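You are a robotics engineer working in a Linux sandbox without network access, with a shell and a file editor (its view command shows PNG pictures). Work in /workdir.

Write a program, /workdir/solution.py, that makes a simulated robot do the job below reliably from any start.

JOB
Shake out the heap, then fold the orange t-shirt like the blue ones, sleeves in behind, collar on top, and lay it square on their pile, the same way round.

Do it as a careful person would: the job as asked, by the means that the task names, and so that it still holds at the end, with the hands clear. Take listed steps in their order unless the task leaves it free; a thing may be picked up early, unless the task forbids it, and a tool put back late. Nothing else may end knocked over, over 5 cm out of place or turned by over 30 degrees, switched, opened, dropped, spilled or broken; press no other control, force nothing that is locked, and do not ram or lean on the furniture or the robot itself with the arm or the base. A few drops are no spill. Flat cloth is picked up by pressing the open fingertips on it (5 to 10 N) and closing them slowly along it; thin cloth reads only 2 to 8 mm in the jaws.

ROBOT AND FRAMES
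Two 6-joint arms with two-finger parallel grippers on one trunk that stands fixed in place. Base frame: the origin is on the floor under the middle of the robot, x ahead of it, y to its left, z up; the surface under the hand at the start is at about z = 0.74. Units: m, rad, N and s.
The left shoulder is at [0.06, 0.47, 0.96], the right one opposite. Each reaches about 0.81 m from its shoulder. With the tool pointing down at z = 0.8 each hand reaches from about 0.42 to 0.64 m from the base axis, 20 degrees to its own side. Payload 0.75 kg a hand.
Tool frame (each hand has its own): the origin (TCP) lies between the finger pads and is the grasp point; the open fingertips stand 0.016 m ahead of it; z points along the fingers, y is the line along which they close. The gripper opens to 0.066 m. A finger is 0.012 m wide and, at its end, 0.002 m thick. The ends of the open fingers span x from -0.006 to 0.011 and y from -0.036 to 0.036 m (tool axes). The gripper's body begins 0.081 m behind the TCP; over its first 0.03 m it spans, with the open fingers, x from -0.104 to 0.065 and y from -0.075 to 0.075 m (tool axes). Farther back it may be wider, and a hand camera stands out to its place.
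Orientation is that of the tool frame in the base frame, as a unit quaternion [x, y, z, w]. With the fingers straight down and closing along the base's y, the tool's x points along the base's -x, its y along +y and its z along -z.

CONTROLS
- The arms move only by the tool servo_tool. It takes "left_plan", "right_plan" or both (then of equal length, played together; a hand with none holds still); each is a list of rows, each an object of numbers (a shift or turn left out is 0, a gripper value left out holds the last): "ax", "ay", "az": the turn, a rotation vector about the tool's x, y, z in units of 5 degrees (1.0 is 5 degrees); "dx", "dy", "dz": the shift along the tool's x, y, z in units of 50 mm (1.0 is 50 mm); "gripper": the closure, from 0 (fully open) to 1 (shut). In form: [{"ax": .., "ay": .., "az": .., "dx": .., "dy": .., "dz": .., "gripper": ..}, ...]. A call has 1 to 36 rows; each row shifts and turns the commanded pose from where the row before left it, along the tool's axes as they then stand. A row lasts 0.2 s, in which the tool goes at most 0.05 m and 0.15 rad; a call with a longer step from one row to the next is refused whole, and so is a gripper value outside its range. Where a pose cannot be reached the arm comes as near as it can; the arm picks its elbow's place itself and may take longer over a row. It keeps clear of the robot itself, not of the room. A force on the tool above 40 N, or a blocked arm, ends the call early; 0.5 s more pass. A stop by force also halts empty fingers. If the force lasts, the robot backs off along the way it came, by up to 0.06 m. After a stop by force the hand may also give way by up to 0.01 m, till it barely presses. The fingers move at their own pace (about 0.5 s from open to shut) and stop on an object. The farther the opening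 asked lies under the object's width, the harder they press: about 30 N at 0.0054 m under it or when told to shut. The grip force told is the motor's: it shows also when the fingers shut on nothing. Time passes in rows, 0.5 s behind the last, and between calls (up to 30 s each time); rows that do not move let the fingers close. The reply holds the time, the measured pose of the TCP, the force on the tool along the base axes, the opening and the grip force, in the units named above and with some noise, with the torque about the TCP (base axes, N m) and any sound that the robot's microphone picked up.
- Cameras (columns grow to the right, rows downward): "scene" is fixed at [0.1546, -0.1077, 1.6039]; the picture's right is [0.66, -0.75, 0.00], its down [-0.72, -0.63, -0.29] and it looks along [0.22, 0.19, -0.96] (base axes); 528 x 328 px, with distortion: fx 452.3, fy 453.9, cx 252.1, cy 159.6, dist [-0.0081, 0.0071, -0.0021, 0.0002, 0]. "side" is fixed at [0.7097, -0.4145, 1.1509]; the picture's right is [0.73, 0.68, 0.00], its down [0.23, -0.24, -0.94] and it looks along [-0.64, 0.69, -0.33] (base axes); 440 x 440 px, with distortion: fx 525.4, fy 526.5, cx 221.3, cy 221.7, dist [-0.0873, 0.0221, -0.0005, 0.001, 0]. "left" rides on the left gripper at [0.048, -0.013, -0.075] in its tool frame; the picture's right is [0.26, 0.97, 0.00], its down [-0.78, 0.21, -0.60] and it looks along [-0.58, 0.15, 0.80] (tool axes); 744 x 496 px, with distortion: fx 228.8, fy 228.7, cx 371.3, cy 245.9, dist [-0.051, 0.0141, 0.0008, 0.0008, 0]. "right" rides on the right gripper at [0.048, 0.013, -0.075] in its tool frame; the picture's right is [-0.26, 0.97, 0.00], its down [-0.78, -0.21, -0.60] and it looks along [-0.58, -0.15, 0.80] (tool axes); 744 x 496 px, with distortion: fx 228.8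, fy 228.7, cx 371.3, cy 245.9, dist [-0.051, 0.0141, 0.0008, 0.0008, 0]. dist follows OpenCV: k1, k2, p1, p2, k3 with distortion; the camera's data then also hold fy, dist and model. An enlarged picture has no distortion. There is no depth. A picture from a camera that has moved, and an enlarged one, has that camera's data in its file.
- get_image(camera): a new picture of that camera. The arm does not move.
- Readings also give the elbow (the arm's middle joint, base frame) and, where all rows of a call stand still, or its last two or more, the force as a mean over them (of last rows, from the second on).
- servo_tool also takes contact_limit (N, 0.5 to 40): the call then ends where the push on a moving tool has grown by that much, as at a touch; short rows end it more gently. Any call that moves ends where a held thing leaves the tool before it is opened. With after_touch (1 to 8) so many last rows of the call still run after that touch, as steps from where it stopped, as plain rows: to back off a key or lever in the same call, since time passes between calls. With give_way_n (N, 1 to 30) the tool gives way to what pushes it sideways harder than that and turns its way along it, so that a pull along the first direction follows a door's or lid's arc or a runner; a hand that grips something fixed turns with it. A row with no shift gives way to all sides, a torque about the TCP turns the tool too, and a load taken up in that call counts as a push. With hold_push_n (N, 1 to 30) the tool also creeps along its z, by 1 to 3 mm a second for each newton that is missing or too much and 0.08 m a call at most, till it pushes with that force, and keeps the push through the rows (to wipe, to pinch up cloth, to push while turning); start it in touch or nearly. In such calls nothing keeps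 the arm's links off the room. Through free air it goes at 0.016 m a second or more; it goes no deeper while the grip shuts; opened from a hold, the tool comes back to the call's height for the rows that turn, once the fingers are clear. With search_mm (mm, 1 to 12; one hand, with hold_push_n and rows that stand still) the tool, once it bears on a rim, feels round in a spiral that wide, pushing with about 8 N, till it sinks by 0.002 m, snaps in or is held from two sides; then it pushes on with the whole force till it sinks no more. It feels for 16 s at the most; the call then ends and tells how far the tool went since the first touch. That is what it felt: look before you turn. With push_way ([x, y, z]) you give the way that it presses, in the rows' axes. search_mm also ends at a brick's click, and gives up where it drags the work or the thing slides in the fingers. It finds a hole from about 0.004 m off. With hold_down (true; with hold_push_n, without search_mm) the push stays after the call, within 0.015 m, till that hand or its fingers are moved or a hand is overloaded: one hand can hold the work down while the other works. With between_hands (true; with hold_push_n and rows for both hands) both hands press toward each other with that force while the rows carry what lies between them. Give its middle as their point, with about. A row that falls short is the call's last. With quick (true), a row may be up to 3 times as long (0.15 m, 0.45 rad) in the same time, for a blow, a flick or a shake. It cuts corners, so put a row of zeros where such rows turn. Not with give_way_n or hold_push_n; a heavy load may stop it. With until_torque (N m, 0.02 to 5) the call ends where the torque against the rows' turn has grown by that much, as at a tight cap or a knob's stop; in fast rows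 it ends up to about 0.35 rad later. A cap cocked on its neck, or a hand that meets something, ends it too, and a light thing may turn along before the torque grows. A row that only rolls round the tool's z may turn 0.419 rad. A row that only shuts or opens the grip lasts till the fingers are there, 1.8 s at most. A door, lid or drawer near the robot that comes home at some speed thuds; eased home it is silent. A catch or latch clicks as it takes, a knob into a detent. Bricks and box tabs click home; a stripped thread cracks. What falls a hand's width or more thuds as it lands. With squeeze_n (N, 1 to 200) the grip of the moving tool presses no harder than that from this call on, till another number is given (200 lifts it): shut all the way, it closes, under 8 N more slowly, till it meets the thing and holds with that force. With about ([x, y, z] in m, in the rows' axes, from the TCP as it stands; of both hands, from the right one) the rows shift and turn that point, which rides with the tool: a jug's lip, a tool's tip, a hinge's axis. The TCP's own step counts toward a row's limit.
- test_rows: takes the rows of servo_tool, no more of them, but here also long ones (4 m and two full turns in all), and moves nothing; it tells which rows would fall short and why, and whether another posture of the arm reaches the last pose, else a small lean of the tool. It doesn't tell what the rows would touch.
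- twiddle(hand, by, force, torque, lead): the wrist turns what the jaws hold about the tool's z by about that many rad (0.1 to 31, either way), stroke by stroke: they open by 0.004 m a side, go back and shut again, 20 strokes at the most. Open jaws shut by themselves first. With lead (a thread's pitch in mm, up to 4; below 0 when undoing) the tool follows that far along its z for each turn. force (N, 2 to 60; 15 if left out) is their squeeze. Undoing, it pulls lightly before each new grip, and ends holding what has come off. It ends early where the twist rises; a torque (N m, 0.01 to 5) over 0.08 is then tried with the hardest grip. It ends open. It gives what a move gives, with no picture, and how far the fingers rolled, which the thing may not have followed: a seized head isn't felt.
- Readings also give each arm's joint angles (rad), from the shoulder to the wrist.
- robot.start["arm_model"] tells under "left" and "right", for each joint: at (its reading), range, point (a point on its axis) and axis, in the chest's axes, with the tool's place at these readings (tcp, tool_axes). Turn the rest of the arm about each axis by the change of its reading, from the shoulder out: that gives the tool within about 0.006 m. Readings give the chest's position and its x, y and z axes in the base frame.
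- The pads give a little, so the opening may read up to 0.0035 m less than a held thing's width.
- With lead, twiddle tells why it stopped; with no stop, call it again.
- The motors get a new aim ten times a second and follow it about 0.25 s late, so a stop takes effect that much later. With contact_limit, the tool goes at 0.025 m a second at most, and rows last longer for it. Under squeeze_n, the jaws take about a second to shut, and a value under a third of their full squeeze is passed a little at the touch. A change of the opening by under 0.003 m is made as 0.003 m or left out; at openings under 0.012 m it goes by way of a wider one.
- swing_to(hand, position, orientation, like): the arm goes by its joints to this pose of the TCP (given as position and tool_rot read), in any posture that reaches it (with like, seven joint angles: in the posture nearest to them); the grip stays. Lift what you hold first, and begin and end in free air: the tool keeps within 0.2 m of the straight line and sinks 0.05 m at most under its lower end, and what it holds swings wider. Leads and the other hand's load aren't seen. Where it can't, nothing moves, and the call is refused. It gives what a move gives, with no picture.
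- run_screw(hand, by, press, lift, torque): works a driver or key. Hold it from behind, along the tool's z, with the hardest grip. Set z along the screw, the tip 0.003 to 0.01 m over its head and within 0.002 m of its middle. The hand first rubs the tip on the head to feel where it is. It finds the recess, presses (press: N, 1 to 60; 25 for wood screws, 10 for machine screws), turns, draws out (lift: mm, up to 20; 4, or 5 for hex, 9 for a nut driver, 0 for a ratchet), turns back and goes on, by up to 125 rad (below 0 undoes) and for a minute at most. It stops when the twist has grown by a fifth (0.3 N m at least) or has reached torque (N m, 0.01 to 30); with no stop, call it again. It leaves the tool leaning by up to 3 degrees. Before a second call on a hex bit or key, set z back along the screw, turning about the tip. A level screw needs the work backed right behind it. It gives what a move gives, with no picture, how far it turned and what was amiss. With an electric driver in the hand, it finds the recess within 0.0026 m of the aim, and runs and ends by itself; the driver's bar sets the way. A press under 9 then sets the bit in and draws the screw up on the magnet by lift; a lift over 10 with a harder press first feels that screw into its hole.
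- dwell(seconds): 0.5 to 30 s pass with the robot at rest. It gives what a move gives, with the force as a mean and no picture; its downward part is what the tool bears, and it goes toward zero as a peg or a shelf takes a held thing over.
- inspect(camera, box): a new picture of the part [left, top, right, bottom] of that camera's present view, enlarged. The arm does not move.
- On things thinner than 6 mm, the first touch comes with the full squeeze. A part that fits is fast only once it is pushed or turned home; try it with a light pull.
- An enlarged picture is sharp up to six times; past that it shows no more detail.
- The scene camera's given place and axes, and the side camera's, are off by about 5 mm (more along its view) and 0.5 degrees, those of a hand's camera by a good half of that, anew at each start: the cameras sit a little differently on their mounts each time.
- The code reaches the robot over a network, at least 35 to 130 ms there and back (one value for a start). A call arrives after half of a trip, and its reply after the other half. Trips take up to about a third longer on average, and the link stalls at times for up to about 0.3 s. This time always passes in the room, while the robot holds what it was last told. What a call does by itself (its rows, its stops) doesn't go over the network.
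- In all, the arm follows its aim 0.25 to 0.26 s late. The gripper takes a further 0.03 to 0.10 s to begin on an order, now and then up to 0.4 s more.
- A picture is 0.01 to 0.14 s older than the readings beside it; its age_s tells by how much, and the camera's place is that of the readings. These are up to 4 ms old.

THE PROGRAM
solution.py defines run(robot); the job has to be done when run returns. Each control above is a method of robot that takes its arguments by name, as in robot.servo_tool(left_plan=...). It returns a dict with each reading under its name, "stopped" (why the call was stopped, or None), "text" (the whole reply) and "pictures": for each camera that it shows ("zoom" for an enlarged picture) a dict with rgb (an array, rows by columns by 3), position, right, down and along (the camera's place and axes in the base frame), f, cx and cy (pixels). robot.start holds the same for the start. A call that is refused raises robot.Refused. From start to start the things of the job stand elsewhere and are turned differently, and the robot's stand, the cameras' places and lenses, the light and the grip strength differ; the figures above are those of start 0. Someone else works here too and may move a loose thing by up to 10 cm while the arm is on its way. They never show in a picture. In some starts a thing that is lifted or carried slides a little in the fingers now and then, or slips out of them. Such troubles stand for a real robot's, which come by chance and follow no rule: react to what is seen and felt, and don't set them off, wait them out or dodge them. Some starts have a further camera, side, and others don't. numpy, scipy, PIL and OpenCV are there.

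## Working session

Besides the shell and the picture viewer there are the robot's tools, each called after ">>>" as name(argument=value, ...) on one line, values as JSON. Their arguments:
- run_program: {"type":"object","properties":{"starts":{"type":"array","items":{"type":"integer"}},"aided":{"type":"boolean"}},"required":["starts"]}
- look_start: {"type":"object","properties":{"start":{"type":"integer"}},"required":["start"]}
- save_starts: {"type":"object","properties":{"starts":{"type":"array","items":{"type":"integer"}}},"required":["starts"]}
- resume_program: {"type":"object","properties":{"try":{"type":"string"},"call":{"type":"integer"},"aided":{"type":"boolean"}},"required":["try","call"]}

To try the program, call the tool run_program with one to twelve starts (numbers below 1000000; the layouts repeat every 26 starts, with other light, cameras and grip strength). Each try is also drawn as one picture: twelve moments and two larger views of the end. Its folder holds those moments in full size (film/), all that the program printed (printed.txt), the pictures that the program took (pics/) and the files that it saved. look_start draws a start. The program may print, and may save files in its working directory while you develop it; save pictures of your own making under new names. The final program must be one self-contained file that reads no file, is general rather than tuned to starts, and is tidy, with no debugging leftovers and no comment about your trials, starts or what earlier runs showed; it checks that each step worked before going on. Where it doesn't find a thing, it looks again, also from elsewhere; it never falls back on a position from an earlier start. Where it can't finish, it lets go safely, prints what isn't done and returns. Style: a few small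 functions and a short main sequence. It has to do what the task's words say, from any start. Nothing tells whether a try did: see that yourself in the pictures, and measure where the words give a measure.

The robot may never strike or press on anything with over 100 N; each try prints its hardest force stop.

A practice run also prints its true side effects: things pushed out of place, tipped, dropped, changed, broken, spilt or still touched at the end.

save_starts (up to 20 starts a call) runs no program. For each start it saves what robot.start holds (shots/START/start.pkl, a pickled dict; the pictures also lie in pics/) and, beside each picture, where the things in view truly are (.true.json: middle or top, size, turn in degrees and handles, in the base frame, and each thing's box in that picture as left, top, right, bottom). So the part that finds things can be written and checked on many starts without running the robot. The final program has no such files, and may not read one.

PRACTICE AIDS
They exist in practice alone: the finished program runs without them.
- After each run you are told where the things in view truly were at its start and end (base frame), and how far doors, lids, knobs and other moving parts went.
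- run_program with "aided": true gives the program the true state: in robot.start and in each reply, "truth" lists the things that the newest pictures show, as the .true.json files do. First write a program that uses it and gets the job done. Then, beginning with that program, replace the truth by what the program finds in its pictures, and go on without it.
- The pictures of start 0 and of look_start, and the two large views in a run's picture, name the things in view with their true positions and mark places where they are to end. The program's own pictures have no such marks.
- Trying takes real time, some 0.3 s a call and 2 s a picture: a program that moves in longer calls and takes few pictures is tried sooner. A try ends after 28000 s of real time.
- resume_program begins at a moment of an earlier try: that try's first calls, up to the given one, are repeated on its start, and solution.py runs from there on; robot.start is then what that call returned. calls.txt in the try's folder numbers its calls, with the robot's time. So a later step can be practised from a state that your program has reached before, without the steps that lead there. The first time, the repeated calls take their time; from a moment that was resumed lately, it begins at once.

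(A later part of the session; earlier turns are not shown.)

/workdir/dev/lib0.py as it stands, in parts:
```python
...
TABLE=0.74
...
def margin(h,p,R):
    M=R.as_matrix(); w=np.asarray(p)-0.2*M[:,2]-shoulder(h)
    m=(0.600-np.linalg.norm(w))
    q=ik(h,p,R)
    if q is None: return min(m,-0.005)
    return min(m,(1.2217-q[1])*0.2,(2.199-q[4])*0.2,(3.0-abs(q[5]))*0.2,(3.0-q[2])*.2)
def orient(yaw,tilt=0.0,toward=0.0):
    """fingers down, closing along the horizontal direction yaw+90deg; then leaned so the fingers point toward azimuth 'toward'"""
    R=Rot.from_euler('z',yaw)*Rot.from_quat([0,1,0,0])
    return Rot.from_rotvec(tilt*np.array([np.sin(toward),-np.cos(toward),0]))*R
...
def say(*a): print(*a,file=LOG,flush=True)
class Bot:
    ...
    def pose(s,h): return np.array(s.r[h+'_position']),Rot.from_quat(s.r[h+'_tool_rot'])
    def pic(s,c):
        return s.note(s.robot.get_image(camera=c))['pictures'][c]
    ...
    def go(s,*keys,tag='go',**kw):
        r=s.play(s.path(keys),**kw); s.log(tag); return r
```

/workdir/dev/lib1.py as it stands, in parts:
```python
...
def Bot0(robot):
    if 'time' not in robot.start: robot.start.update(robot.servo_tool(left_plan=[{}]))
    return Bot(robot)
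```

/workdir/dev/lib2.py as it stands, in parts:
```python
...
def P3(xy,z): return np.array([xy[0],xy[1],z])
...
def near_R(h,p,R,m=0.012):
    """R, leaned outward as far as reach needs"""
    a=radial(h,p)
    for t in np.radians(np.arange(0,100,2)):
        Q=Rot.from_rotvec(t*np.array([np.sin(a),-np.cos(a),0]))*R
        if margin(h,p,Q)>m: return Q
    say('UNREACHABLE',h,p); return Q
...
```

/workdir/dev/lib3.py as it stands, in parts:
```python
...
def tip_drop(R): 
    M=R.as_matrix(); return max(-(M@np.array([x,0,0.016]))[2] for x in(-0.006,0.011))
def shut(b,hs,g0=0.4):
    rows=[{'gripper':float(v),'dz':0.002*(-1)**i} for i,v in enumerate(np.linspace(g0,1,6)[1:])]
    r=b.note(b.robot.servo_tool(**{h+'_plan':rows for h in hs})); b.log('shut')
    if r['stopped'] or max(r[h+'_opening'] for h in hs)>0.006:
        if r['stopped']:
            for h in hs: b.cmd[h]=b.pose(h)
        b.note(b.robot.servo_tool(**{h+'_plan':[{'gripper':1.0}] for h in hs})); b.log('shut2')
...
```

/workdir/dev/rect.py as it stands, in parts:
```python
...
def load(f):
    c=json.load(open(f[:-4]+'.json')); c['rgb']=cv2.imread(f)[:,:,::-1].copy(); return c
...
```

```bash
cd /workdir; cat dev/lib2.py dev/lib3.py dev/lib4.py dev/lib5.py; for f in e3 e8 e10 e11; do echo "#### $f"; cat dev/$f.py; done; cat dev/topv.py dev/rect.py dev/sheet.py
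```

```text
Z=np.array([0,0,1.0])
def P3(xy,z): return np.array([xy[0],xy[1],z])
def az(v): return np.arctan2(v[1],v[0])
def flat_grip(h,p,close_az,m=0.012,t0=0):
    """orientation whose closing line is level, near azimuth close_az, leaned about that line as little as reach allows"""
    rad=radial(h,p); yaw0=(close_az-np.pi/2-rad*0.6+np.pi/2)%np.pi-np.pi/2+rad*0.6
    best=None
    for dy in np.radians([0,10,-10,20,-20,30,-30,45,-45,60,-60,75,-75]):
        for t in np.radians(np.arange(-30,61,3)):
            R=orient(yaw0+dy,t,yaw0+dy); c=abs(t-np.radians(t0))+abs(dy)*1.0
            if (best is None or c<best[0]) and min(margin(h,p,R),margin(h,p+0.05*Z,R))>m: best=(c,R)
    if best is None: say('UNREACHABLE',h,p); return orient(rad,0.8,rad)
    return best[1]
def pinch2(b,spec,g=0.4,z=TABLE,push=6):
    """spec: hand -> (xy, close_az, tilt)"""
    P={h:P3(v[0],z+0.016) for h,v in spec.items()}
    R={h:flat_grip(h,P[h],v[1],t0=v[2]) for h,v in spec.items()}
    b.go({h:(P[h]+0.07*Z,R[h],g) for h in P},{**{h:(P[h]+0.004*Z,None,None) for h in P},'step':0.03},tag='down')
    rows=[{'gripper':float(v)} for v in (g,g,g,*np.linspace(g,1,6)[1:])]
    if push:
        b.note(b.robot.servo_tool(**{h+'_plan':rows for h in P},hold_push_n=push)); b.log('shut')
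        say([l for l in b.r['text'].split('\n') if not l.startswith(('left_','right_','chest'))])
    else:
        b.go({**{h:(P[h]-0.005*Z,None,g) for h in P},'n':2},*[{h:(P[h]-0.005*Z,None,v) for h in P} for v in np.linspace(g,1,6)[1:]],tag='shut')
def near_R(h,p,R,m=0.012):
    """R, leaned outward as far as reach needs"""
    a=radial(h,p)
    for t in np.radians(np.arange(0,100,2)):
        Q=Rot.from_rotvec(t*np.array([np.sin(a),-np.cos(a),0]))*R
        if margin(h,p,Q)>m: return Q
    say('UNREACHABLE',h,p); return Q
def key(pts,Rs,**kw): return {**{h:(pts[h],near_R(h,pts[h],Rs[h]),None) for h in pts},**kw}
def let_go(b,hs,g=0.45,out=None):
    b.go({**{h:(None,None,g) for h in hs},'n':2},{**{h:(b.cmd[h][0]+0.07*Z+(out[h] if out else 0),near_R(h,b.cmd[h][0]+0.07*Z,b.cmd[h][1]),None) for h in hs},'step':0.03},tag='open')
def clear(b):
    b.go({h:(np.array([0.30,0.45*SIDE[h],1.08]),orient(0),0.4) for h in HANDS},tag='clear'); b.pic('scene'); say(b.tee)
def side_lay(b,sleeve,yc,x_end=0.25):
    """hands hold a hem corner and the sleeve tip of one side"""
    s=SIDE[sleeve]; hem=OTHER[sleeve]
    D={h:orient(-0.3*SIDE[h]) for h in HANDS}
    def pts(x,z,w,skew): return {sleeve:np.array([x-skew/2,yc+s*w,z]),hem:np.array([x+skew/2,yc-s*w,z])}
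    b.go(key({h:b.cmd[h][0]+0.08*Z for h in HANDS},{h:b.cmd[h][1] for h in HANDS}),key(pts(0.5,1.25,0.13,0),D),tag='hang')
    for w in np.arange(0.142,0.2,0.012):
        b.go({h:(p,None,None) for h,p in pts(0.5,1.25,w,0).items()},tag='spread')
        gap=b.pose('left')[0][1]-b.pose('right')[0][1]
        if 2*w-gap>0.017: break
    w=gap/2*0.96; sk=gap*0.28
    b.pic('side'); say(b.tee)
    b.go(key(pts(0.68,1.22,w,sk),D),key(pts(0.62,1.08,w,sk),D),key(pts(0.42,0.84,w,sk),D),key(pts(x_end+sk/2,0.785,w,sk),D),tag='lay')
def fold_arc(b,ends,lift=0.8,turn=0.0,n=8,zend=TABLE+0.03):
    S={h:b.cmd[h] for h in ends}; keys=[]
    for i in range(1,n+1):
        t=i/n; pts={};Rs={}
        for h,e in ends.items():
            p0,R0=S[h]; d=P3(e,zend)-p0; L=np.linalg.norm(d[:2])
            pts[h]=p0+d*(1-np.cos(np.pi*t))/2+Z*lift*L/2*np.sin(np.pi*t)
            a=az(d); Rs[h]=Rot.from_rotvec(-turn*t*np.array([np.sin(a),-np.cos(a),0]))*R0
        keys.append(key(pts,Rs))
    b.go(*keys,tag='fold')

def hem_lay(b,x_hem=0.24,yc=0.0):
    D={h:orient(-0.3*SIDE[h]) for h in HANDS}
    def pts(x,z,w): return {h:np.array([x,yc+SIDE[h]*w,z]) for h in HANDS}
    b.go(key(pts(0.48,1.22,0.12),D),tag='hang')
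    for w in np.arange(0.135,0.2,0.012):
        b.go({h:(p,None,None) for h,p in pts(0.48,1.22,w).items()},tag='spread')
        gap=b.pose('left')[0][1]-b.pose('right')[0][1]
        if 2*w-gap>0.02: break
    w=gap/2-0.004
    b.go(key(pts(0.68,1.20,w),D),key(pts(0.64,1.08,w),D),key(pts(0.42,0.84,w),D),key(pts(x_hem,0.77,w),D),tag='lay')
def settle(b,P,tol=0.003,z=True,tries=2,tag='settle'):
    """shift the command until the measured place is P"""
    for i in range(tries):
        E={h:(P[h]-b.pose(h)[0])*[1,1,z] for h in P}
        if max(np.linalg.norm(e) for e in E.values())<tol: break
        b.go({h:(b.cmd[h][0]+np.clip(E[h],-.025,.025),None,None) for h in P},tag=tag)
def tip_drop(R): 
    M=R.as_matrix(); return max(-(M@np.array([x,0,0.016]))[2] for x in(-0.006,0.011))
def shut(b,hs,g0=0.4):
    rows=[{'gripper':float(v),'dz':0.002*(-1)**i} for i,v in enumerate(np.linspace(g0,1,6)[1:])]
    r=b.note(b.robot.servo_tool(**{h+'_plan':rows for h in hs})); b.log('shut')
    if r['stopped'] or max(r[h+'_opening'] for h in hs)>0.006:
        if r['stopped']:
            for h in hs: b.cmd[h]=b.pose(h)
        b.note(b.robot.servo_tool(**{h+'_plan':[{'gripper':1.0}] for h in hs})); b.log('shut2')
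def pinch2(b,spec,g=0.4,z=TABLE,press=0.009):
    R={h:flat_grip(h,P3(v[0],z+0.016),v[1],t0=v[2]) for h,v in spec.items()}
    P={h:P3(v[0],z+tip_drop(R[h]))-R[h].apply([0,0,0.016])*[1,1,0] for h,v in spec.items()}
    b.go({h:(P[h]+0.07*Z,R[h],g) for h in P},{**{h:(P[h]+0.018*Z,None,None) for h in P},'step':0.03},tag='hover')
    E={h:(P[h]-b.pose(h)[0])*[1,1,0] for h in P}
    b.go({**{h:(P[h]+E[h]-press*Z,None,None) for h in P},'n':2},tag='press')
    say({h:np.round((b.pose(h)[0]-P[h])*1000) for h in P},{h:np.round(np.degrees(np.arccos(-R[h].as_matrix()[2,2]))) for h in P})
    shut(b,list(P),g)
def spread(b,pts,w0,w1,step=0.014):
    for w in np.arange(w0,w1,step):
        b.go({h:(p,None,None) for h,p in pts(w).items()},tag='spread')
        gap=np.linalg.norm(b.pose('left')[0]-b.pose('right')[0])
        if 2*w-gap>0.02: break
    return gap
def shirt_frame(b):
    oc=np.array(b.tee['own_corners'])[:,:2]; o=(oc[0]+oc[1])/2; n=np.array(b.tee['neck'])[:2]
    v=unit(n-o); u=np.array([-v[1],v[0]]); return o,u,v
def up_out(b,hs,g=0.5):
    b.go({**{h:(None,None,g) for h in hs},'n':1},tag='open')
    keys={}
    for h in hs:
        p,R=b.cmd[h]; q=p+0.07*Z-0.03*R.apply(Z); keys[h]=(q,near_R(h,q,R),None)
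    b.go({**keys,'step':0.03},tag='up')
def zoom(b,x0=0.2,x1=0.7,y0=-0.27,y1=0.27):
    c=b.robot.start['pictures']['scene'] if 0 else b.pic('scene')
    P=np.array([[x,y,TABLE] for x in(x0,x1) for y in(y0,y1)])-c['position']; z=P@c['along']
    u=c['f']*(P@c['right'])/z+c['cx']; v=c['f']*(P@c['down'])/z+c['cy']
    b.robot.inspect(camera='scene',box=[int(max(0,u.min())),int(max(0,v.min())),int(min(528,u.max())),int(min(328,v.max()))])
def clear(b):
    b.go({h:(np.array([0.30,0.42*SIDE[h],1.0]),orient(0),0.4) for h in HANDS},tag='clear'); b.pic('scene'); say(b.tee)
def edge_R(h,p,inward,tilt):
    """closing line along 'inward' (seen from above); fingers leaned by tilt toward inward"""
    a=az(inward); rad=radial(h,p)*0.5
    yaw=(a-np.pi/2-rad+np.pi/2)%np.pi-np.pi/2+rad
    return orient(yaw,tilt,a)
def edge_grab(b,h,e,inward,tilt=0.0,g=0.4,out=0.012,press=0.007,slide=0.0,z=TABLE):
    """outer fingertip lands 'out' outside of the edge point e"""
    n=P3(unit(inward),0); R=edge_R(h,P3(e,z),inward,tilt)
    def tcp(tip,g):
        half=0.033*(1-g)+0.001; y=R.apply([0,1,0]); y=y*np.sign(y@n)
        return tip+half*y-0.016*R.apply(Z)
    tip=P3(e,z)-out*n; p=tcp(tip,g)
    if margin(h,p,R)<0.005: say('tight',margin(h,p,R))
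    b.go({h:(p+0.07*Z,R,g)},{h:(p+0.018*Z,None,None),'step':0.03},tag='hover')
    E=(p-b.pose(h)[0])*[1,1,0]
    b.go({h:(p+E-press*Z,None,None),'n':2},tag='press'); say(np.round((b.pose(h)[0]-p)*1000))
    if slide:
        tip=tip+slide*n
        b.go({h:(tcp(tip,g)+E-press*Z,None,None),'step':0.008},tag='slide'); b.pic(h)
        b.go(*[{h:(tcp(tip,v)+E-press*Z*(1.3-v),None,v)} for v in np.linspace(g,1,6)[1:]],tag='shut')
    else:
        b.pic(h); shut(b,[h],g)
    b.pic(h)
    return R
def flip_to(b,h,end,inward,tilt0,tilt1,lift=0.8,zend=TABLE+0.022,n=8):
    """carry the fingertips on an arc to 'end', turning the wrist from tilt0 to tilt1"""
    p0,R0=b.cmd[h]; t0=b.pose(h)[0]+R0.apply([0,0,0.012]); t0[2]=TABLE+0.004; d=P3(end,zend-0.012)-t0; L=np.linalg.norm(d[:2]); a=az(inward); keys=[]
    for i in range(1,n+1):
        t=i/n; R=Rot.from_rotvec((tilt1-tilt0)*t*np.array([np.sin(a),-np.cos(a),0]))*R0
        tip=t0+d*(1-np.cos(np.pi*t))/2+Z*lift*L/2*np.sin(np.pi*t)
        R=near_R(h,tip-R.apply([0,0,0.012]),R)
        keys.append({h:(tip-R.apply([0,0,0.012]),R,None)})
    b.go(*keys,tag='fold')
def away(b,h): b.go({h:(np.array([0.32,0.38*SIDE[h],0.95]),orient(0),0.4)},tag='away')
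def two_edge(b,E,inward,leanout=0.3,g=0.4,out=0.012,press=0.007):
    n=P3(unit(inward),0); R={};P={}
    for h in E:
        R[h]=orient(az(inward)-SIDE[h]*np.pi/2,leanout,az(inward)-SIDE[h]*np.pi/2)
        P[h]=P3(E[h],TABLE+tip_drop(R[h]))+(0.033*(1-g)+0.001-out)*n-R[h].apply([0,0,0.016])*[1,1,0]
    b.go({h:(P[h]+0.07*Z,R[h],g) for h in P},{**{h:(P[h]+0.018*Z,None,None) for h in P},'step':0.03},tag='hover')
    D={h:(P[h]-b.pose(h)[0])*[1,1,0] for h in P}
    b.go({**{h:(P[h]+D[h]-press*Z,None,None) for h in P},'n':2},tag='press')
    shut(b,list(P),g)
#### e3
OTHER={'left':'right','right':'left'}
def best_yaw(h,p,yaw):
    # closing line is the same for yaw+pi
    ref=radial(h,p)*0.5
    return (yaw-ref+np.pi/2)%np.pi-np.pi/2+ref
def pinch(b,h,xy,yaw,g=0.4):
    p=np.array([*xy[:2],TABLE+0.016]); yaw=best_yaw(h,p,yaw)
    R=lean(h,p+[0,0,0.06],yaw,t0=6)
    b.go({h:(p+[0,0,0.08],R,g)},{h:(p+[0,0,0.0],R,g),'step':0.03},tag='down')
    b.go({h:(p+[0,0,-0.002],R,0.55)},{h:(None,None,0.7)},{h:(p,None,0.85)},{h:(p+[0,0,0.002],None,1.0)},{h:(p+[0,0,0.004],None,1.0)},tag='shut')
def park(h): 
    p=np.array([0.33,0.40*SIDE[h],1.05]); return (p,orient(0),0.4)
def hang_and_trail(b,h,y0):
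    s=SIDE[h]; top=np.array([0.40,y0,1.36]); R=lean(h,top,radial(h,top),t0=70)
    b.go({h:(b.cmd[h][0]+[0,0,0.1],None,None)},{h:(top,R,None)},tag='lift')
    keys=[]
    for k in range(2): keys+=[{h:(top-[0,0,0.11],None,None),'step':0.14},{h:(None,None,None)},{h:(top,None,None),'step':0.14},{h:(None,None,None)}]
    b.go(*keys,tag='shake',quick=True)
    b.pic('scene'); say(b.tee)
    oc=np.array(b.tee['own_corners']); L=top[2]-oc[:,2].min()
    z0=TABLE+L+0.01; p1=np.array([0.40,y0,z0]); p2=np.array([0.40,y0+s*0.25,z0-0.19])
    b.go({h:(p1,None,None)},{h:(p2,lean(h,p2,radial(h,p2),t0=45),None),'step':0.035},tag='trail')
    b.pic('scene'); b.pic('side'); say(b.tee)
    oc=np.array(b.tee['own_corners']); k=np.argmax(np.linalg.norm(oc-p2,axis=1)); return oc[k],k
def run(robot):
    b=Bot(robot); tee=b.tee
    c=np.array(tee['centre']); oc=np.array(tee['own_corners'])
    b.go({'right':park('right')})
    pinch(b,'left',oc[3]+0.005*unit(c-oc[3]),0)
    tip,k=hang_and_trail(b,'left',0.03); say('tip',k,tip)
    pinch(b,'right',tip+[0,0.02,0],np.pi/2)
    b.go({'left':(None,None,0.3),'right':(b.cmd['right'][0]+[0,0,0.03],None,None),'n':3},tag='release')
    b.go({'left':park('left')})
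    tip,k=hang_and_trail(b,'right',-0.03); say('tip',k,tip)
    pinch(b,'left',tip+[0,-0.02,0],np.pi/2)
    Q={h:np.array([0.50,0.21*SIDE[h],1.2]) for h in HANDS}
    b.go({'left':(b.cmd['left'][0]+[0,0,0.1],None,None)},{h:(Q[h],lean(h,Q[h],radial(h,Q[h]),t0=55),None) for h in HANDS},tag='both')
    for w in np.arange(0.225,0.33,0.015):
        b.go({h:([0.5,w*SIDE[h],1.2],None,None) for h in HANDS},tag='spread')
        gap=b.pose('left')[0][1]-b.pose('right')[0][1]
        if 2*w-gap>0.018: break
    w=gap/2
    b.pic('side'); say(b.tee)
    keys=[]
    for x,z,t in((0.62,1.12,60),(0.55,1.0,45),(0.30,0.775,20)):
        keys.append({h:([x,w*SIDE[h],z],lean(h,[x,w*SIDE[h],z],radial(h,[x,w*SIDE[h]]),t0=t),None) for h in HANDS})
    b.go(*keys,tag='lay')
    b.go({**{h:(b.cmd[h][0]+[0,0,0.01],None,0.3) for h in HANDS},'n':3},{h:(b.cmd[h][0]+[0,0,0.1],None,0.3) for h in HANDS},{h:park(h) for h in HANDS},tag='away')
    b.pic('scene'); say(b.tee)
#### e8
def run(robot):
    b=Bot0(robot)
    pinch2(b,{'right':((0.545,0.03),1.3,0),'left':((0.385,0.237),0.5,0)})
    D={h:orient(-0.3*SIDE[h]) for h in HANDS}
    def pts(x,z,w): return {h:np.array([x,SIDE[h]*w,z]) for h in HANDS}
    b.go(key({h:b.cmd[h][0]+0.08*Z for h in HANDS},{h:b.cmd[h][1] for h in HANDS}),key(pts(0.40,1.2,0.115),D),tag='hang')
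    w=spread(b,lambda w:pts(0.40,1.2,w),0.13,0.2)/2-0.004
    b.pic('side')
    b.go(key(pts(0.22,1.16,w),D),key(pts(0.24,1.08,w),D),key(pts(0.46,0.85,w),D),key(pts(0.62,0.775,w),D),tag='lay')
    let_go(b,HANDS); clear(b)
#### e10
def run(robot):
    b=Bot0(robot); oc=np.array(b.tee['own_corners'])[:,:2]
    W=0.0945; y0=0.012
    for h,cuff,tilt,slide in(('right',np.array([0.522,-0.200]),0.0,0),('left',np.array([0.525,0.208]),0.6,0.028)):
        s=SIDE[h]; inw=np.array([0,-s]); mir=lambda p: np.array([p[0],2*(y0+s*W)-p[1]])
        edge_grab(b,h,cuff,inw,tilt,slide=slide); flip_to(b,h,mir(cuff)+s*np.array([0,0.02]),inw,tilt,-0.3); up_out(b,[h]); away(b,h); b.pic('scene')
        oc=np.array(b.tee['own_corners'])[:,:2]; e=oc[0 if h=='left' else 1]+[0.02,0]
        edge_grab(b,h,e,inw,tilt,slide=slide); flip_to(b,h,mir(e)+s*np.array([0,0.02]),inw,tilt,-0.5); up_out(b,[h]); away(b,h); b.pic('scene')
#### e11
def run(robot):
    b=Bot0(robot)
    two_edge(b,{'left':(0.266,0.095),'right':(0.255,-0.075)},[1,0])
    b.pic('scene')
    y={h:b.pose(h)[0][1] for h in HANDS}; R0={h:b.cmd[h][1] for h in HANDS}
    x0=0.265; x1=0.635; keys=[]
    for t in np.linspace(0,1,13)[1:]:
        pts={h:np.array([x0+(x1-x0)*(1-np.cos(np.pi*t))/2,y[h],TABLE+0.02+0.02*t+0.15*np.sin(np.pi*t)]) for h in HANDS}
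        keys.append(key(pts,R0))
    b.go(*keys,tag='half'); b.pic('scene'); up_out(b,HANDS); clear(b)
import pickle,json,numpy as np,cv2,sys
def project(cam,P):
    d=P-np.array(cam['position']); z=d@np.array(cam['along'])
    x=d@np.array(cam['right'])/z; y=d@np.array(cam['down'])/z
    r2=x*x+y*y
    if 'dist' in cam:
        k1,k2,p1,p2,k3=cam['dist']; s=1+k1*r2+k2*r2*r2+k3*r2**3
        x,y=x*s+2*p1*x*y+p2*(r2+2*x*x), y*s+p1*(r2+2*y*y)+2*p2*x*y
    u=cam['f']*x+cam['cx']; v=cam.get('fy',cam['f'])*y+cam['cy']
    bad=(z<=0.01)|(r2>5)
    return np.where(bad,-1e4,u),np.where(bad,-1e4,v)
def top(cam,res=0.005,x0=0.0,x1=1.05,y0=-0.95,y1=0.75,z=0.74):
    X,Y=np.meshgrid(np.arange(x1,x0,-res),np.arange(y1,y0,-res),indexing='ij')
    u,v=project(cam,np.stack([X,Y,np.full_like(X,z)],-1))
    return cv2.remap(cam['rgb'],u.astype('f4'),v.astype('f4'),cv2.INTER_LINEAR)
if __name__=='__main__':
    ims=[]
    for i in map(int,sys.argv[1:]):
        s=pickle.load(open(f'shots/{i}/start.pkl','rb'))
        a=top(s['pictures']['scene'])
        m=a.sum(-1)==0
        for h in('left','right'):
            b=top(s['pictures'][h]); k=m&(b.max(-1)>70); a[k]=b[k]*0.6
        a=a[:,:,::-1].copy()
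        for sy in(.47,-.47): cv2.circle(a,(int((.75-sy)/.005),int((1.05-.06)/.005)),int(.606/.005),(0,0,255),1)
        cv2.putText(a,str(i)+('' if 'side' in s['pictures'] else ' noside'),(5,20),0,0.7,(0,255,255),2)
        ims.append(a)
    while len(ims)%6: ims.append(ims[0]*0)
    cv2.imwrite('t.png',np.vstack([np.hstack(ims[r:r+6]) for r in range(0,len(ims),6)]))
import sys,json,cv2,numpy as np
sys.path.insert(0,'/workdir/dev')
from topv import project,top
def load(f):
    c=json.load(open(f[:-4]+'.json')); c['rgb']=cv2.imread(f)[:,:,::-1].copy(); return c
def grid(a,res,x1,y1):
    a=a[:,:,::-1].copy()
    for k in range(-10,11):
        r=int(round((x1-k*.1)/res)); c=int(round((y1-k*.1)/res))
        cv2.line(a,(0,r),(a.shape[1],r),(90,90,90),1); cv2.line(a,(c,0),(c,a.shape[0]),(90,90,90),1)
        cv2.putText(a,f'{k/10}',(0,r-2),0,.4,(0,255,255)); cv2.putText(a,f'{k/10}',(c+2,12),0,.4,(0,255,255))
    return a
if __name__=='__main__':
    res=float(sys.argv[1]); x0,x1,y0,y1=map(float,sys.argv[2].split(','))
    ims=[grid(top(load(f),res,x0,x1,y0,y1,z=0.745),res,x1,y1) for f in sys.argv[3:]]
    n=max(1,min(len(ims),1900//ims[0].shape[1]))
    while len(ims)%n: ims.append(ims[0]*0)
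    cv2.imwrite('/workdir/t.png',np.vstack([np.hstack(ims[i:i+n]) for i in range(0,len(ims),n)]))
import sys,glob,cv2,numpy as np,os
# usage: sheet.py cols height files...
cols=int(sys.argv[1]);H=int(sys.argv[2]);ims=[]
for f in sys.argv[3:]:
    im=cv2.imread(f); im=cv2.resize(im,(int(im.shape[1]*H/im.shape[0]),H),interpolation=cv2.INTER_AREA if H<im.shape[0] else cv2.INTER_CUBIC)
    parts=f.split('/'); cv2.putText(im,([p for p in parts if 'start' in p] or [''])[0].split('start')[-1]+' '+os.path.basename(f)[:-4],(3,14),0,0.45,(0,255,255),1); ims.append(im)
rows=[np.hstack(ims[i:i+cols]) for i in range(0,len(ims),cols)]
W=max(r.shape[1] for r in rows)
cv2.imwrite('/workdir/t.png',np.vstack([np.pad(r,((0,0),(0,W-r.shape[1]),(0,0))) for r in rows]))
```

```bash
cd /workdir; ls runs/016_start0 runs/016_start0/pics runs/016_start0/film | head -60; python3 dev/sheet.py 2 450 start0/pics/000_scene.png start0/pics/000_side.png start0/pics/000_left.png start0/pics/000_right.png; cat shots/0/pics/*scene*.true.json 2>/dev/null | head -c 2500; ls shots/0 shots/0/pics
```

```text
runs/016_start0:
calls.txt
film
film.png
log.txt
pics
printed.txt
solution.py

runs/016_start0/film:
00_79s.png
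01_84s.png
02_92s.png
03_99s.png
04_107s.png
05_112s.png
06_117s.png
07_129s.png
08_129s.png
09_134s.png
10_139s.png
11_139s.png

runs/016_start0/pics:
095_scene.json
095_scene.png
101_scene.json
101_scene.png
103_scene.json
103_scene.png
107_scene.json
107_scene.png
{"time_s": 0.0, "things": [{"name": "orange t-shirt", "centre": [0.346, -0.042, 0.774], "corners": [[0.24, -0.015, 0.753], [0.328, -0.15, 0.749], [0.446, -0.074, 0.742], [0.278, 0.066, 0.745]], "top_z": 0.86, "own_corners": [[0.277, -0.037, 0.742], [0.333, -0.042, 0.741], [0.367, -0.138, 0.741], [0.293, 0.044, 0.745]], "lies_open": 0.21, "neck": [0.437, -0.055, 0.742], "box": [224, 155, 344, 240]}]}shots/0:
pics
start.pkl

shots/0/pics:
000_left.json
000_left.png
000_left.true.json
000_right.json
000_right.png
000_right.true.json
000_scene.json
000_scene.png
000_scene.true.json
000_side.json
000_side.png
000_side.true.json
```

View /workdir/t.png

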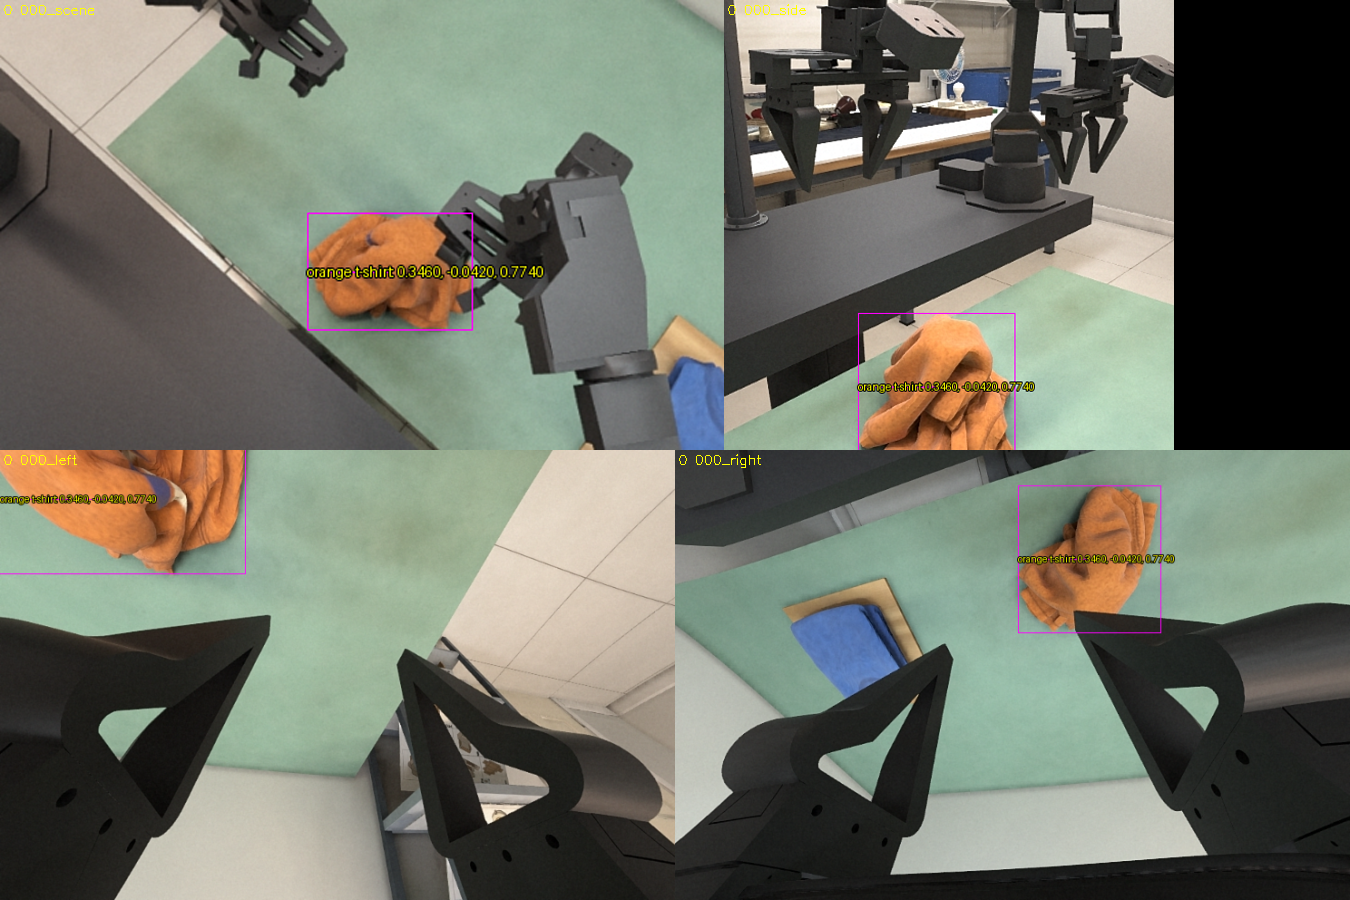

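```bash
cd /workdir; tail -5 runs/016_start0/calls.txt; python3 dev/sheet.py 4 330 $(ls runs/015_start0/pics/*scene.png) runs/016_start0/pics/10[137]_scene.png; grep -h "'name'" runs/016_start0/log.txt | tail -1; python3 - <<E
import json
for t in json.load(open('shots/0/pics/000_right.true.json'))['things']: print(t)
for t in json.load(open('shots/17/pics/000_right.true.json'))['things']: print(t)
E
```

```text
80 133.8 s get_image
81 134.7 s servo_tool
82 136.1 s servo_tool
83 139.2 s servo_tool
84 139.3 s get_image
{'name': 'orange t-shirt', 'centre': [0.55, 0.003, 0.753], 'corners': [[0.462, 0.105, 0.751], [0.466, -0.101, 0.76], [0.642, -0.111, 0.766], [0.642, 0.101, 0.777]], 'top_z': 0.789, 'own_corners': [[0.638, 0.094, 0.773], [0.622, -0.111, 0.774], [0.549, 0.017, 0.752], [0.54, 0.023, 0.752]], 'lies_open': 0.29, 'neck': [0.653, 0.001, 0.742]}
{'name': 'orange t-shirt', 'centre': [0.346, -0.042, 0.774], 'corners': [[0.24, -0.015, 0.753], [0.328, -0.15, 0.749], [0.446, -0.074, 0.742], [0.278, 0.066, 0.745]], 'top_z': 0.86, 'own_corners': [[0.277, -0.037, 0.742], [0.333, -0.042, 0.741], [0.367, -0.138, 0.741], [0.293, 0.044, 0.745]], 'lies_open': 0.21, 'neck': [0.437, -0.055, 0.742], 'box': [378, 39, 535, 201]}
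{'name': 'orange t-shirt', 'centre': [0.311, 0.175, 0.774], 'corners': [[0.222, 0.112, 0.753], [0.382, 0.091, 0.749], [0.401, 0.23, 0.742], [0.185, 0.193, 0.746]], 'top_z': 0.86, 'own_corners': [[0.263, 0.125, 0.742], [0.303, 0.165, 0.741], [0.398, 0.128, 0.741], [0.211, 0.19, 0.745]], 'lies_open': 0.21, 'neck': [0.38, 0.236, 0.742], 'box': [443, -6, 602, 178]}
```

View /workdir/t.png

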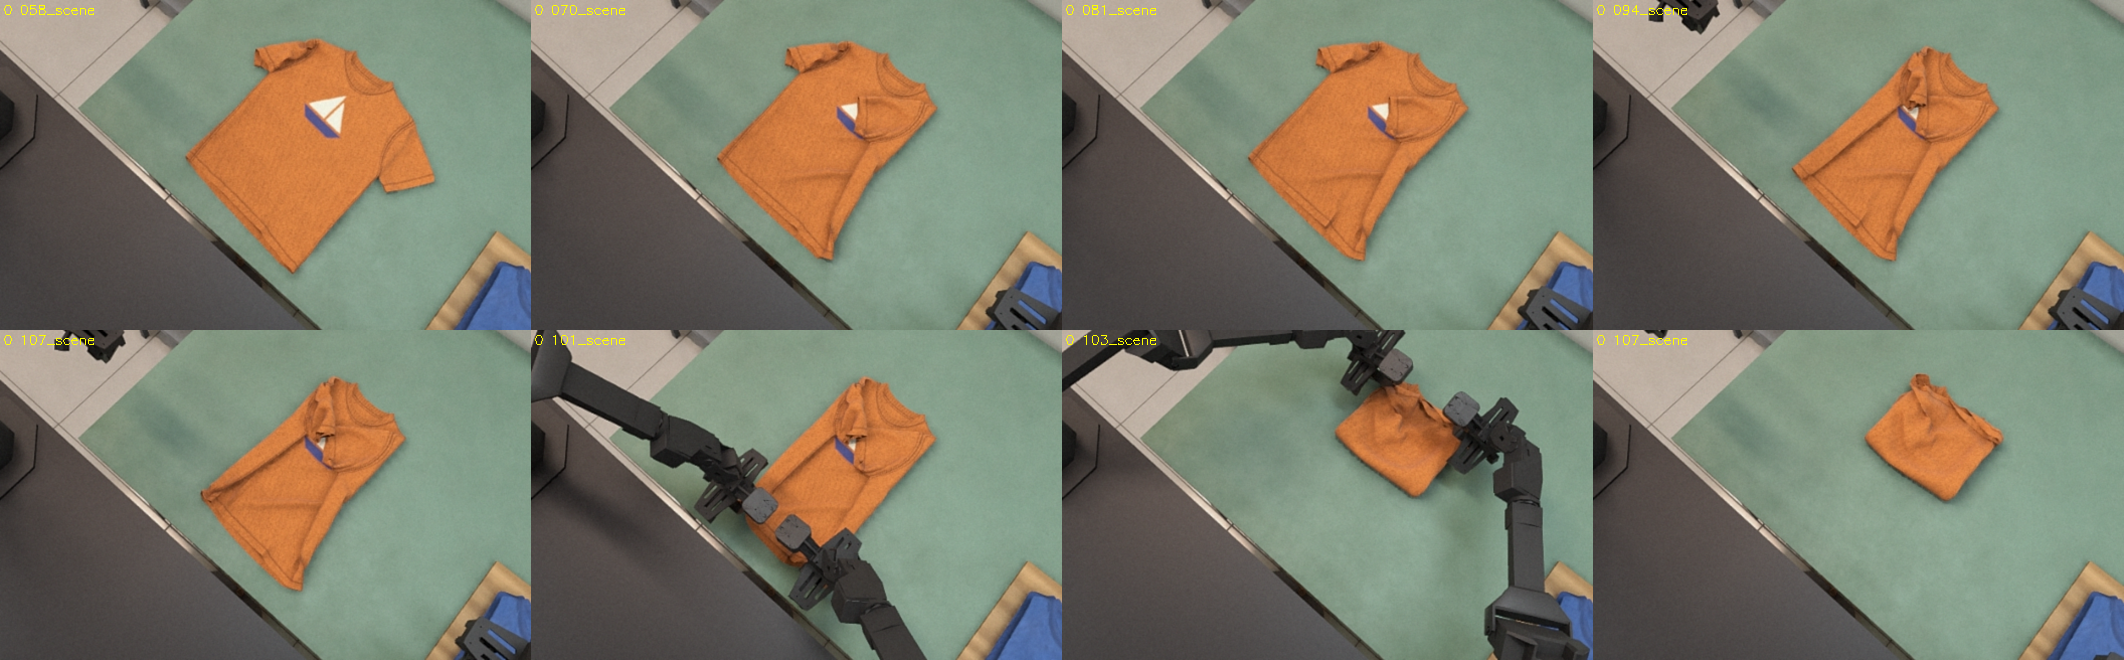

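```bash
cd /workdir; grep -l -i "blue\|board" shots/*/pics/*.true.json | head -3; cat runs/016_start0/printed.txt | tail -12 | cut -c1-600; python3 dev/rect.py 0.002 0.2,0.75,-0.75,0.0 shots/0/pics/000_right.png shots/0/pics/000_scene.png
```

```text
shots/10/pics/000_left.true.json
shots/10/pics/000_right.true.json
shots/10/pics/000_scene.true.json
```

View /workdir/t.png

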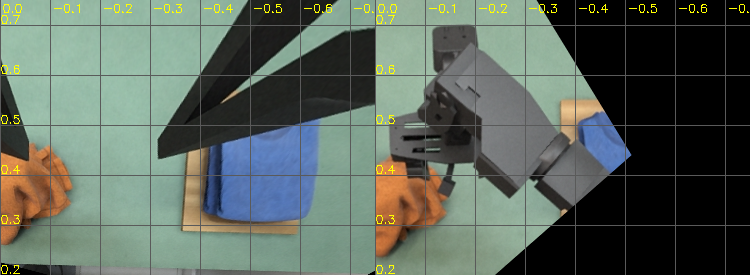

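```bash
cd /workdir; python3 - <<E
import json,glob
for s in list(range(30))+[39,41,43,69,95,121]+list(range(1000,1010)):
    d={}
    for f in glob.glob(f'shots/{s}/pics/*.true.json'):
        for t in json.load(open(f))['things']:
            if not t['name'].startswith('orange'): d[t['name']]={k:v for k,v in t.items() if k not in('box','name')}
    if s in (10,17,43): print(s,d)
    else: print(s,[(k[:6],v.get('centre',v.get('top')),v.get('turn_deg',v.get('turn'))) for k,v in d.items()])
E
cat > dev/e12.py <<'E'
def run(robot):
    b=Bot0(robot); h='right'
    e=np.array([0.455,0.0]); g=0.25; out=0.012
    for t in np.radians(np.arange(0,40,3)):
        R=orient(np.pi/2,t,np.pi/2)
        p=P3(e,TABLE+tip_drop(R))+[0.033*(1-g)+0.001-out,0,0]-R.apply([0,0,0.016])*[1,1,0]
        if margin(h,p,R)>0.012: break
    say('tilt',t)
    b.go({h:(p+0.09*Z,R,g)},{h:(p+0.035*Z,None,None),'step':0.03},tag='hover'); b.pic(h)
    E=(p-b.pose(h)[0])*[1,1,0]
    b.go({h:(p+E-0.003*Z,None,None),'n':3},tag='press'); b.pic(h); shut(b,[h],g); b.pic(h)
    R1=orient(np.pi/2)
    b.go({h:(p+[0.05,-0.02,0.10],None,None),'step':0.03},{h:([0.52,-0.10,1.0],near_R(h,[0.52,-0.1,1.0],R1),None),'step':0.035},{h:([0.45,-0.2,1.05],R1,None)},tag='lift')
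    b.pic('side'); b.pic('scene'); say(b.tee)
    y=-0.495; near=0.413-0.1145
    b.go({h:([0.45,-0.3,1.06],orient(0),None),'turn':0.2 if 0 else 0.14},{h:([0.50,y,1.06],orient(-np.pi/2),None)},tag='over')
    b.go({h:([0.52,y,1.03],None,None)},{h:([near+0.06,y,0.86],None,None),'step':0.035},{h:([near+0.012,y,0.82],None,None),'step':0.025},tag='lay')
    b.pic(h)
    b.go({h:(None,None,0.3),'n':2},tag='open'); b.pic(h)
    b.go({h:(b.cmd[h][0]+0.08*Z,None,None),'step':0.03},{h:([0.42,y+0.05,1.08],orient(0),0.0)},tag='look'); b.pic(h); say(b.tee)
E
./mk dev/lib[0-5].py dev/e12.py
```

```text
0 []
1 []
2 [('folded', [0.425, -0.609, 0.758], None), ('pile b', [0.42, -0.608, 0.744], None)]
3 [('folded', [0.423, -0.404, 0.758], None), ('pile b', [0.418, -0.403, 0.744], None)]
4 [('folded', [0.473, -0.455, 0.758], None), ('pile b', [0.468, -0.455, 0.744], None)]
5 [('folded', [0.424, -0.412, 0.758], None), ('pile b', [0.419, -0.411, 0.744], None)]
6 []
7 []
8 []
9 [('folded', [0.473, -0.452, 0.758], None), ('pile b', [0.468, -0.452, 0.744], None)]
10 {'folded blue t-shirt': {'centre': [0.413, -0.408, 0.779], 'size': [0.189, 0.229, 0.021], 'yaw': -89.0, 'tilt': 0, 'foot_top_z': [0.769, 0.79]}}
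11 [('folded', [0.423, -0.554, 0.758], None), ('pile b', [0.418, -0.553, 0.744], None)]
12 [('folded', [0.429, -0.612, 0.758], None), ('pile b', [0.424, -0.612, 0.744], None)]
13 []
14 [('folded', [0.463, -0.458, 0.779], None)]
15 []
16 [('folded', [0.461, -0.46, 0.758], None), ('pile b', [0.457, -0.458, 0.744], None)]
17 {}
18 [('folded', [0.418, -0.513, 0.758], None), ('pile b', [0.414, -0.509, 0.744], None)]
19 []
20 [('folded', [0.473, -0.554, 0.758], None), ('pile b', [0.468, -0.553, 0.744], None)]
21 []
22 []
23 [('folded', [0.427, -0.504, 0.758], None), ('pile b', [0.421, -0.504, 0.744], None)]
24 []
25 []
26 []
27 [('folded', [0.478, -0.456, 0.758], None), ('pile b', [0.473, -0.454, 0.744], None)]
28 [('folded', [0.415, -0.613, 0.779], None)]
29 []
39 [('folded', [0.461, -0.559, 0.758], None), ('pile b', [0.456, -0.558, 0.744], None)]
41 []
43 {}
69 []
95 []
121 []
1000 [('folded', [0.429, -0.612, 0.758], None), ('pile b', [0.424, -0.612, 0.744], None)]
1001 [('folded', [0.461, -0.559, 0.758], None), ('pile b', [0.456, -0.558, 0.744], None)]
1002 [('folded', [0.473, -0.454, 0.758], None), ('pile b', [0.468, -0.453, 0.744], None)]
1003 [('folded', [0.511, -0.506, 0.758], None), ('pile b', [0.507, -0.502, 0.744], None)]
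1004 [('folded', [0.462, -0.459, 0.758], None), ('pile b', [0.457, -0.458, 0.744], None)]
1005 [('folded', [0.728, -0.125, 0.758], None)]
1006 [('folded', [0.408, -0.513, 0.779], None)]
1007 []
1008 []
1009 [('folded', [0.463, -0.558, 0.779], None)]
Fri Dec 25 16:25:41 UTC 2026
```

>>> resume_program(try="runs/016_start0", call=84, aided=true)

```text
start 0: the program ran to its end; ended at 172 s after 17 calls; force stops 0; side effects: none; picture: runs/017_start0/film.png
truly, at the start (base frame, m): orange t-shirt middle [0.346, -0.042, 0.774], its own corners (two of the hem, then the upper outer ends) [[0.277, -0.037, 0.742], [0.333, -0.042, 0.741], [0.367, -0.138, 0.741], [0.293, 0.044, 0.745]], the middle of its top edge [0.437, -0.055, 0.742], 21% lying open
truly, at the end (base frame, m): orange t-shirt middle [0.402, -0.487, 0.811], its own corners (two of the hem, then the upper outer ends) [[0.479, -0.521, 0.796], [0.442, -0.431, 0.791], [0.376, -0.503, 0.795], [0.533, -0.507, 0.793]], the middle of its top edge [0.465, -0.472, 0.822], 24% lying open; folded blue t-shirt middle [0.413, -0.508, 0.779], turned -89.0 degrees; folded blue t-shirt middle [0.423, -0.504, 0.758], turned -91.0 degrees; pile board middle [0.418, -0.503, 0.744], turned -90.0 degrees
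```

```bash
cd /workdir; ./show 8 4 330
```

```text
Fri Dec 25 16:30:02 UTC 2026
runs/017_start0 101 171.5 s get_image
tilt 0.2617993877991494
[hover] t=142.8 l:[0.298, 0.421, 1.001] e=[-1, 0, 0] o=39.8 r:[0.476, -0.012, 0.795] e=[7, -8, 2] o=49.9  
[press] t=144.0 l:[0.298, 0.422, 1.001] e=[-1, 1, 0] o=39.8 r:[0.472, -0.005, 0.763] e=[10, -9, 7] o=49.9  
[shut] t=156.0 l:[0.297, 0.422, 1.0] e=[-2, 1, -1] o=39.8 r:[0.471, -0.002, 0.762] e=[10, -6, 6] o=6.2  
[shut2] t=156.8 l:[0.297, 0.422, 1.0] e=[-2, 1, -1] o=39.8 r:[0.471, -0.002, 0.762] e=[9, -6, 6] o=5.9  
STOP None {'right hand out of reach, approached as far as the arm can': 'row 5 (row 5: joint 2 at its end (1 is at the shoulder); short by 0.014 m and 0.0 rad)'}
[lift] t=158.4 l:[0.297, 0.422, 1.0] e=[-2, 1, -1] o=39.8 r:[0.518, -0.024, 0.878] e=[0, 0, 0] o=5.1  ['right hand out of reach, approached as far as the arm can']
[over] t=163.9 l:[0.297, 0.422, 1.0] e=[-2, 1, -1] o=39.8 r:[0.498, -0.49, 1.038] e=[-2, 5, -22] o=4.7  
[lay] t=166.7 l:[0.297, 0.422, 1.0] e=[-2, 1, -1] o=39.8 r:[0.315, -0.493, 0.816] e=[5, 2, -4] o=5.1  
[open] t=167.8 l:[0.297, 0.422, 1.0] e=[-2, 1, -1] o=39.8 r:[0.305, -0.494, 0.813] e=[-6, 1, -7] o=45.2  
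[look] t=171.4 l:[0.297, 0.422, 1.0] e=[-2, 1, -1] o=39.8 r:[0.419, -0.443, 1.061] e=[-1, 2, -19] o=65.9  
```

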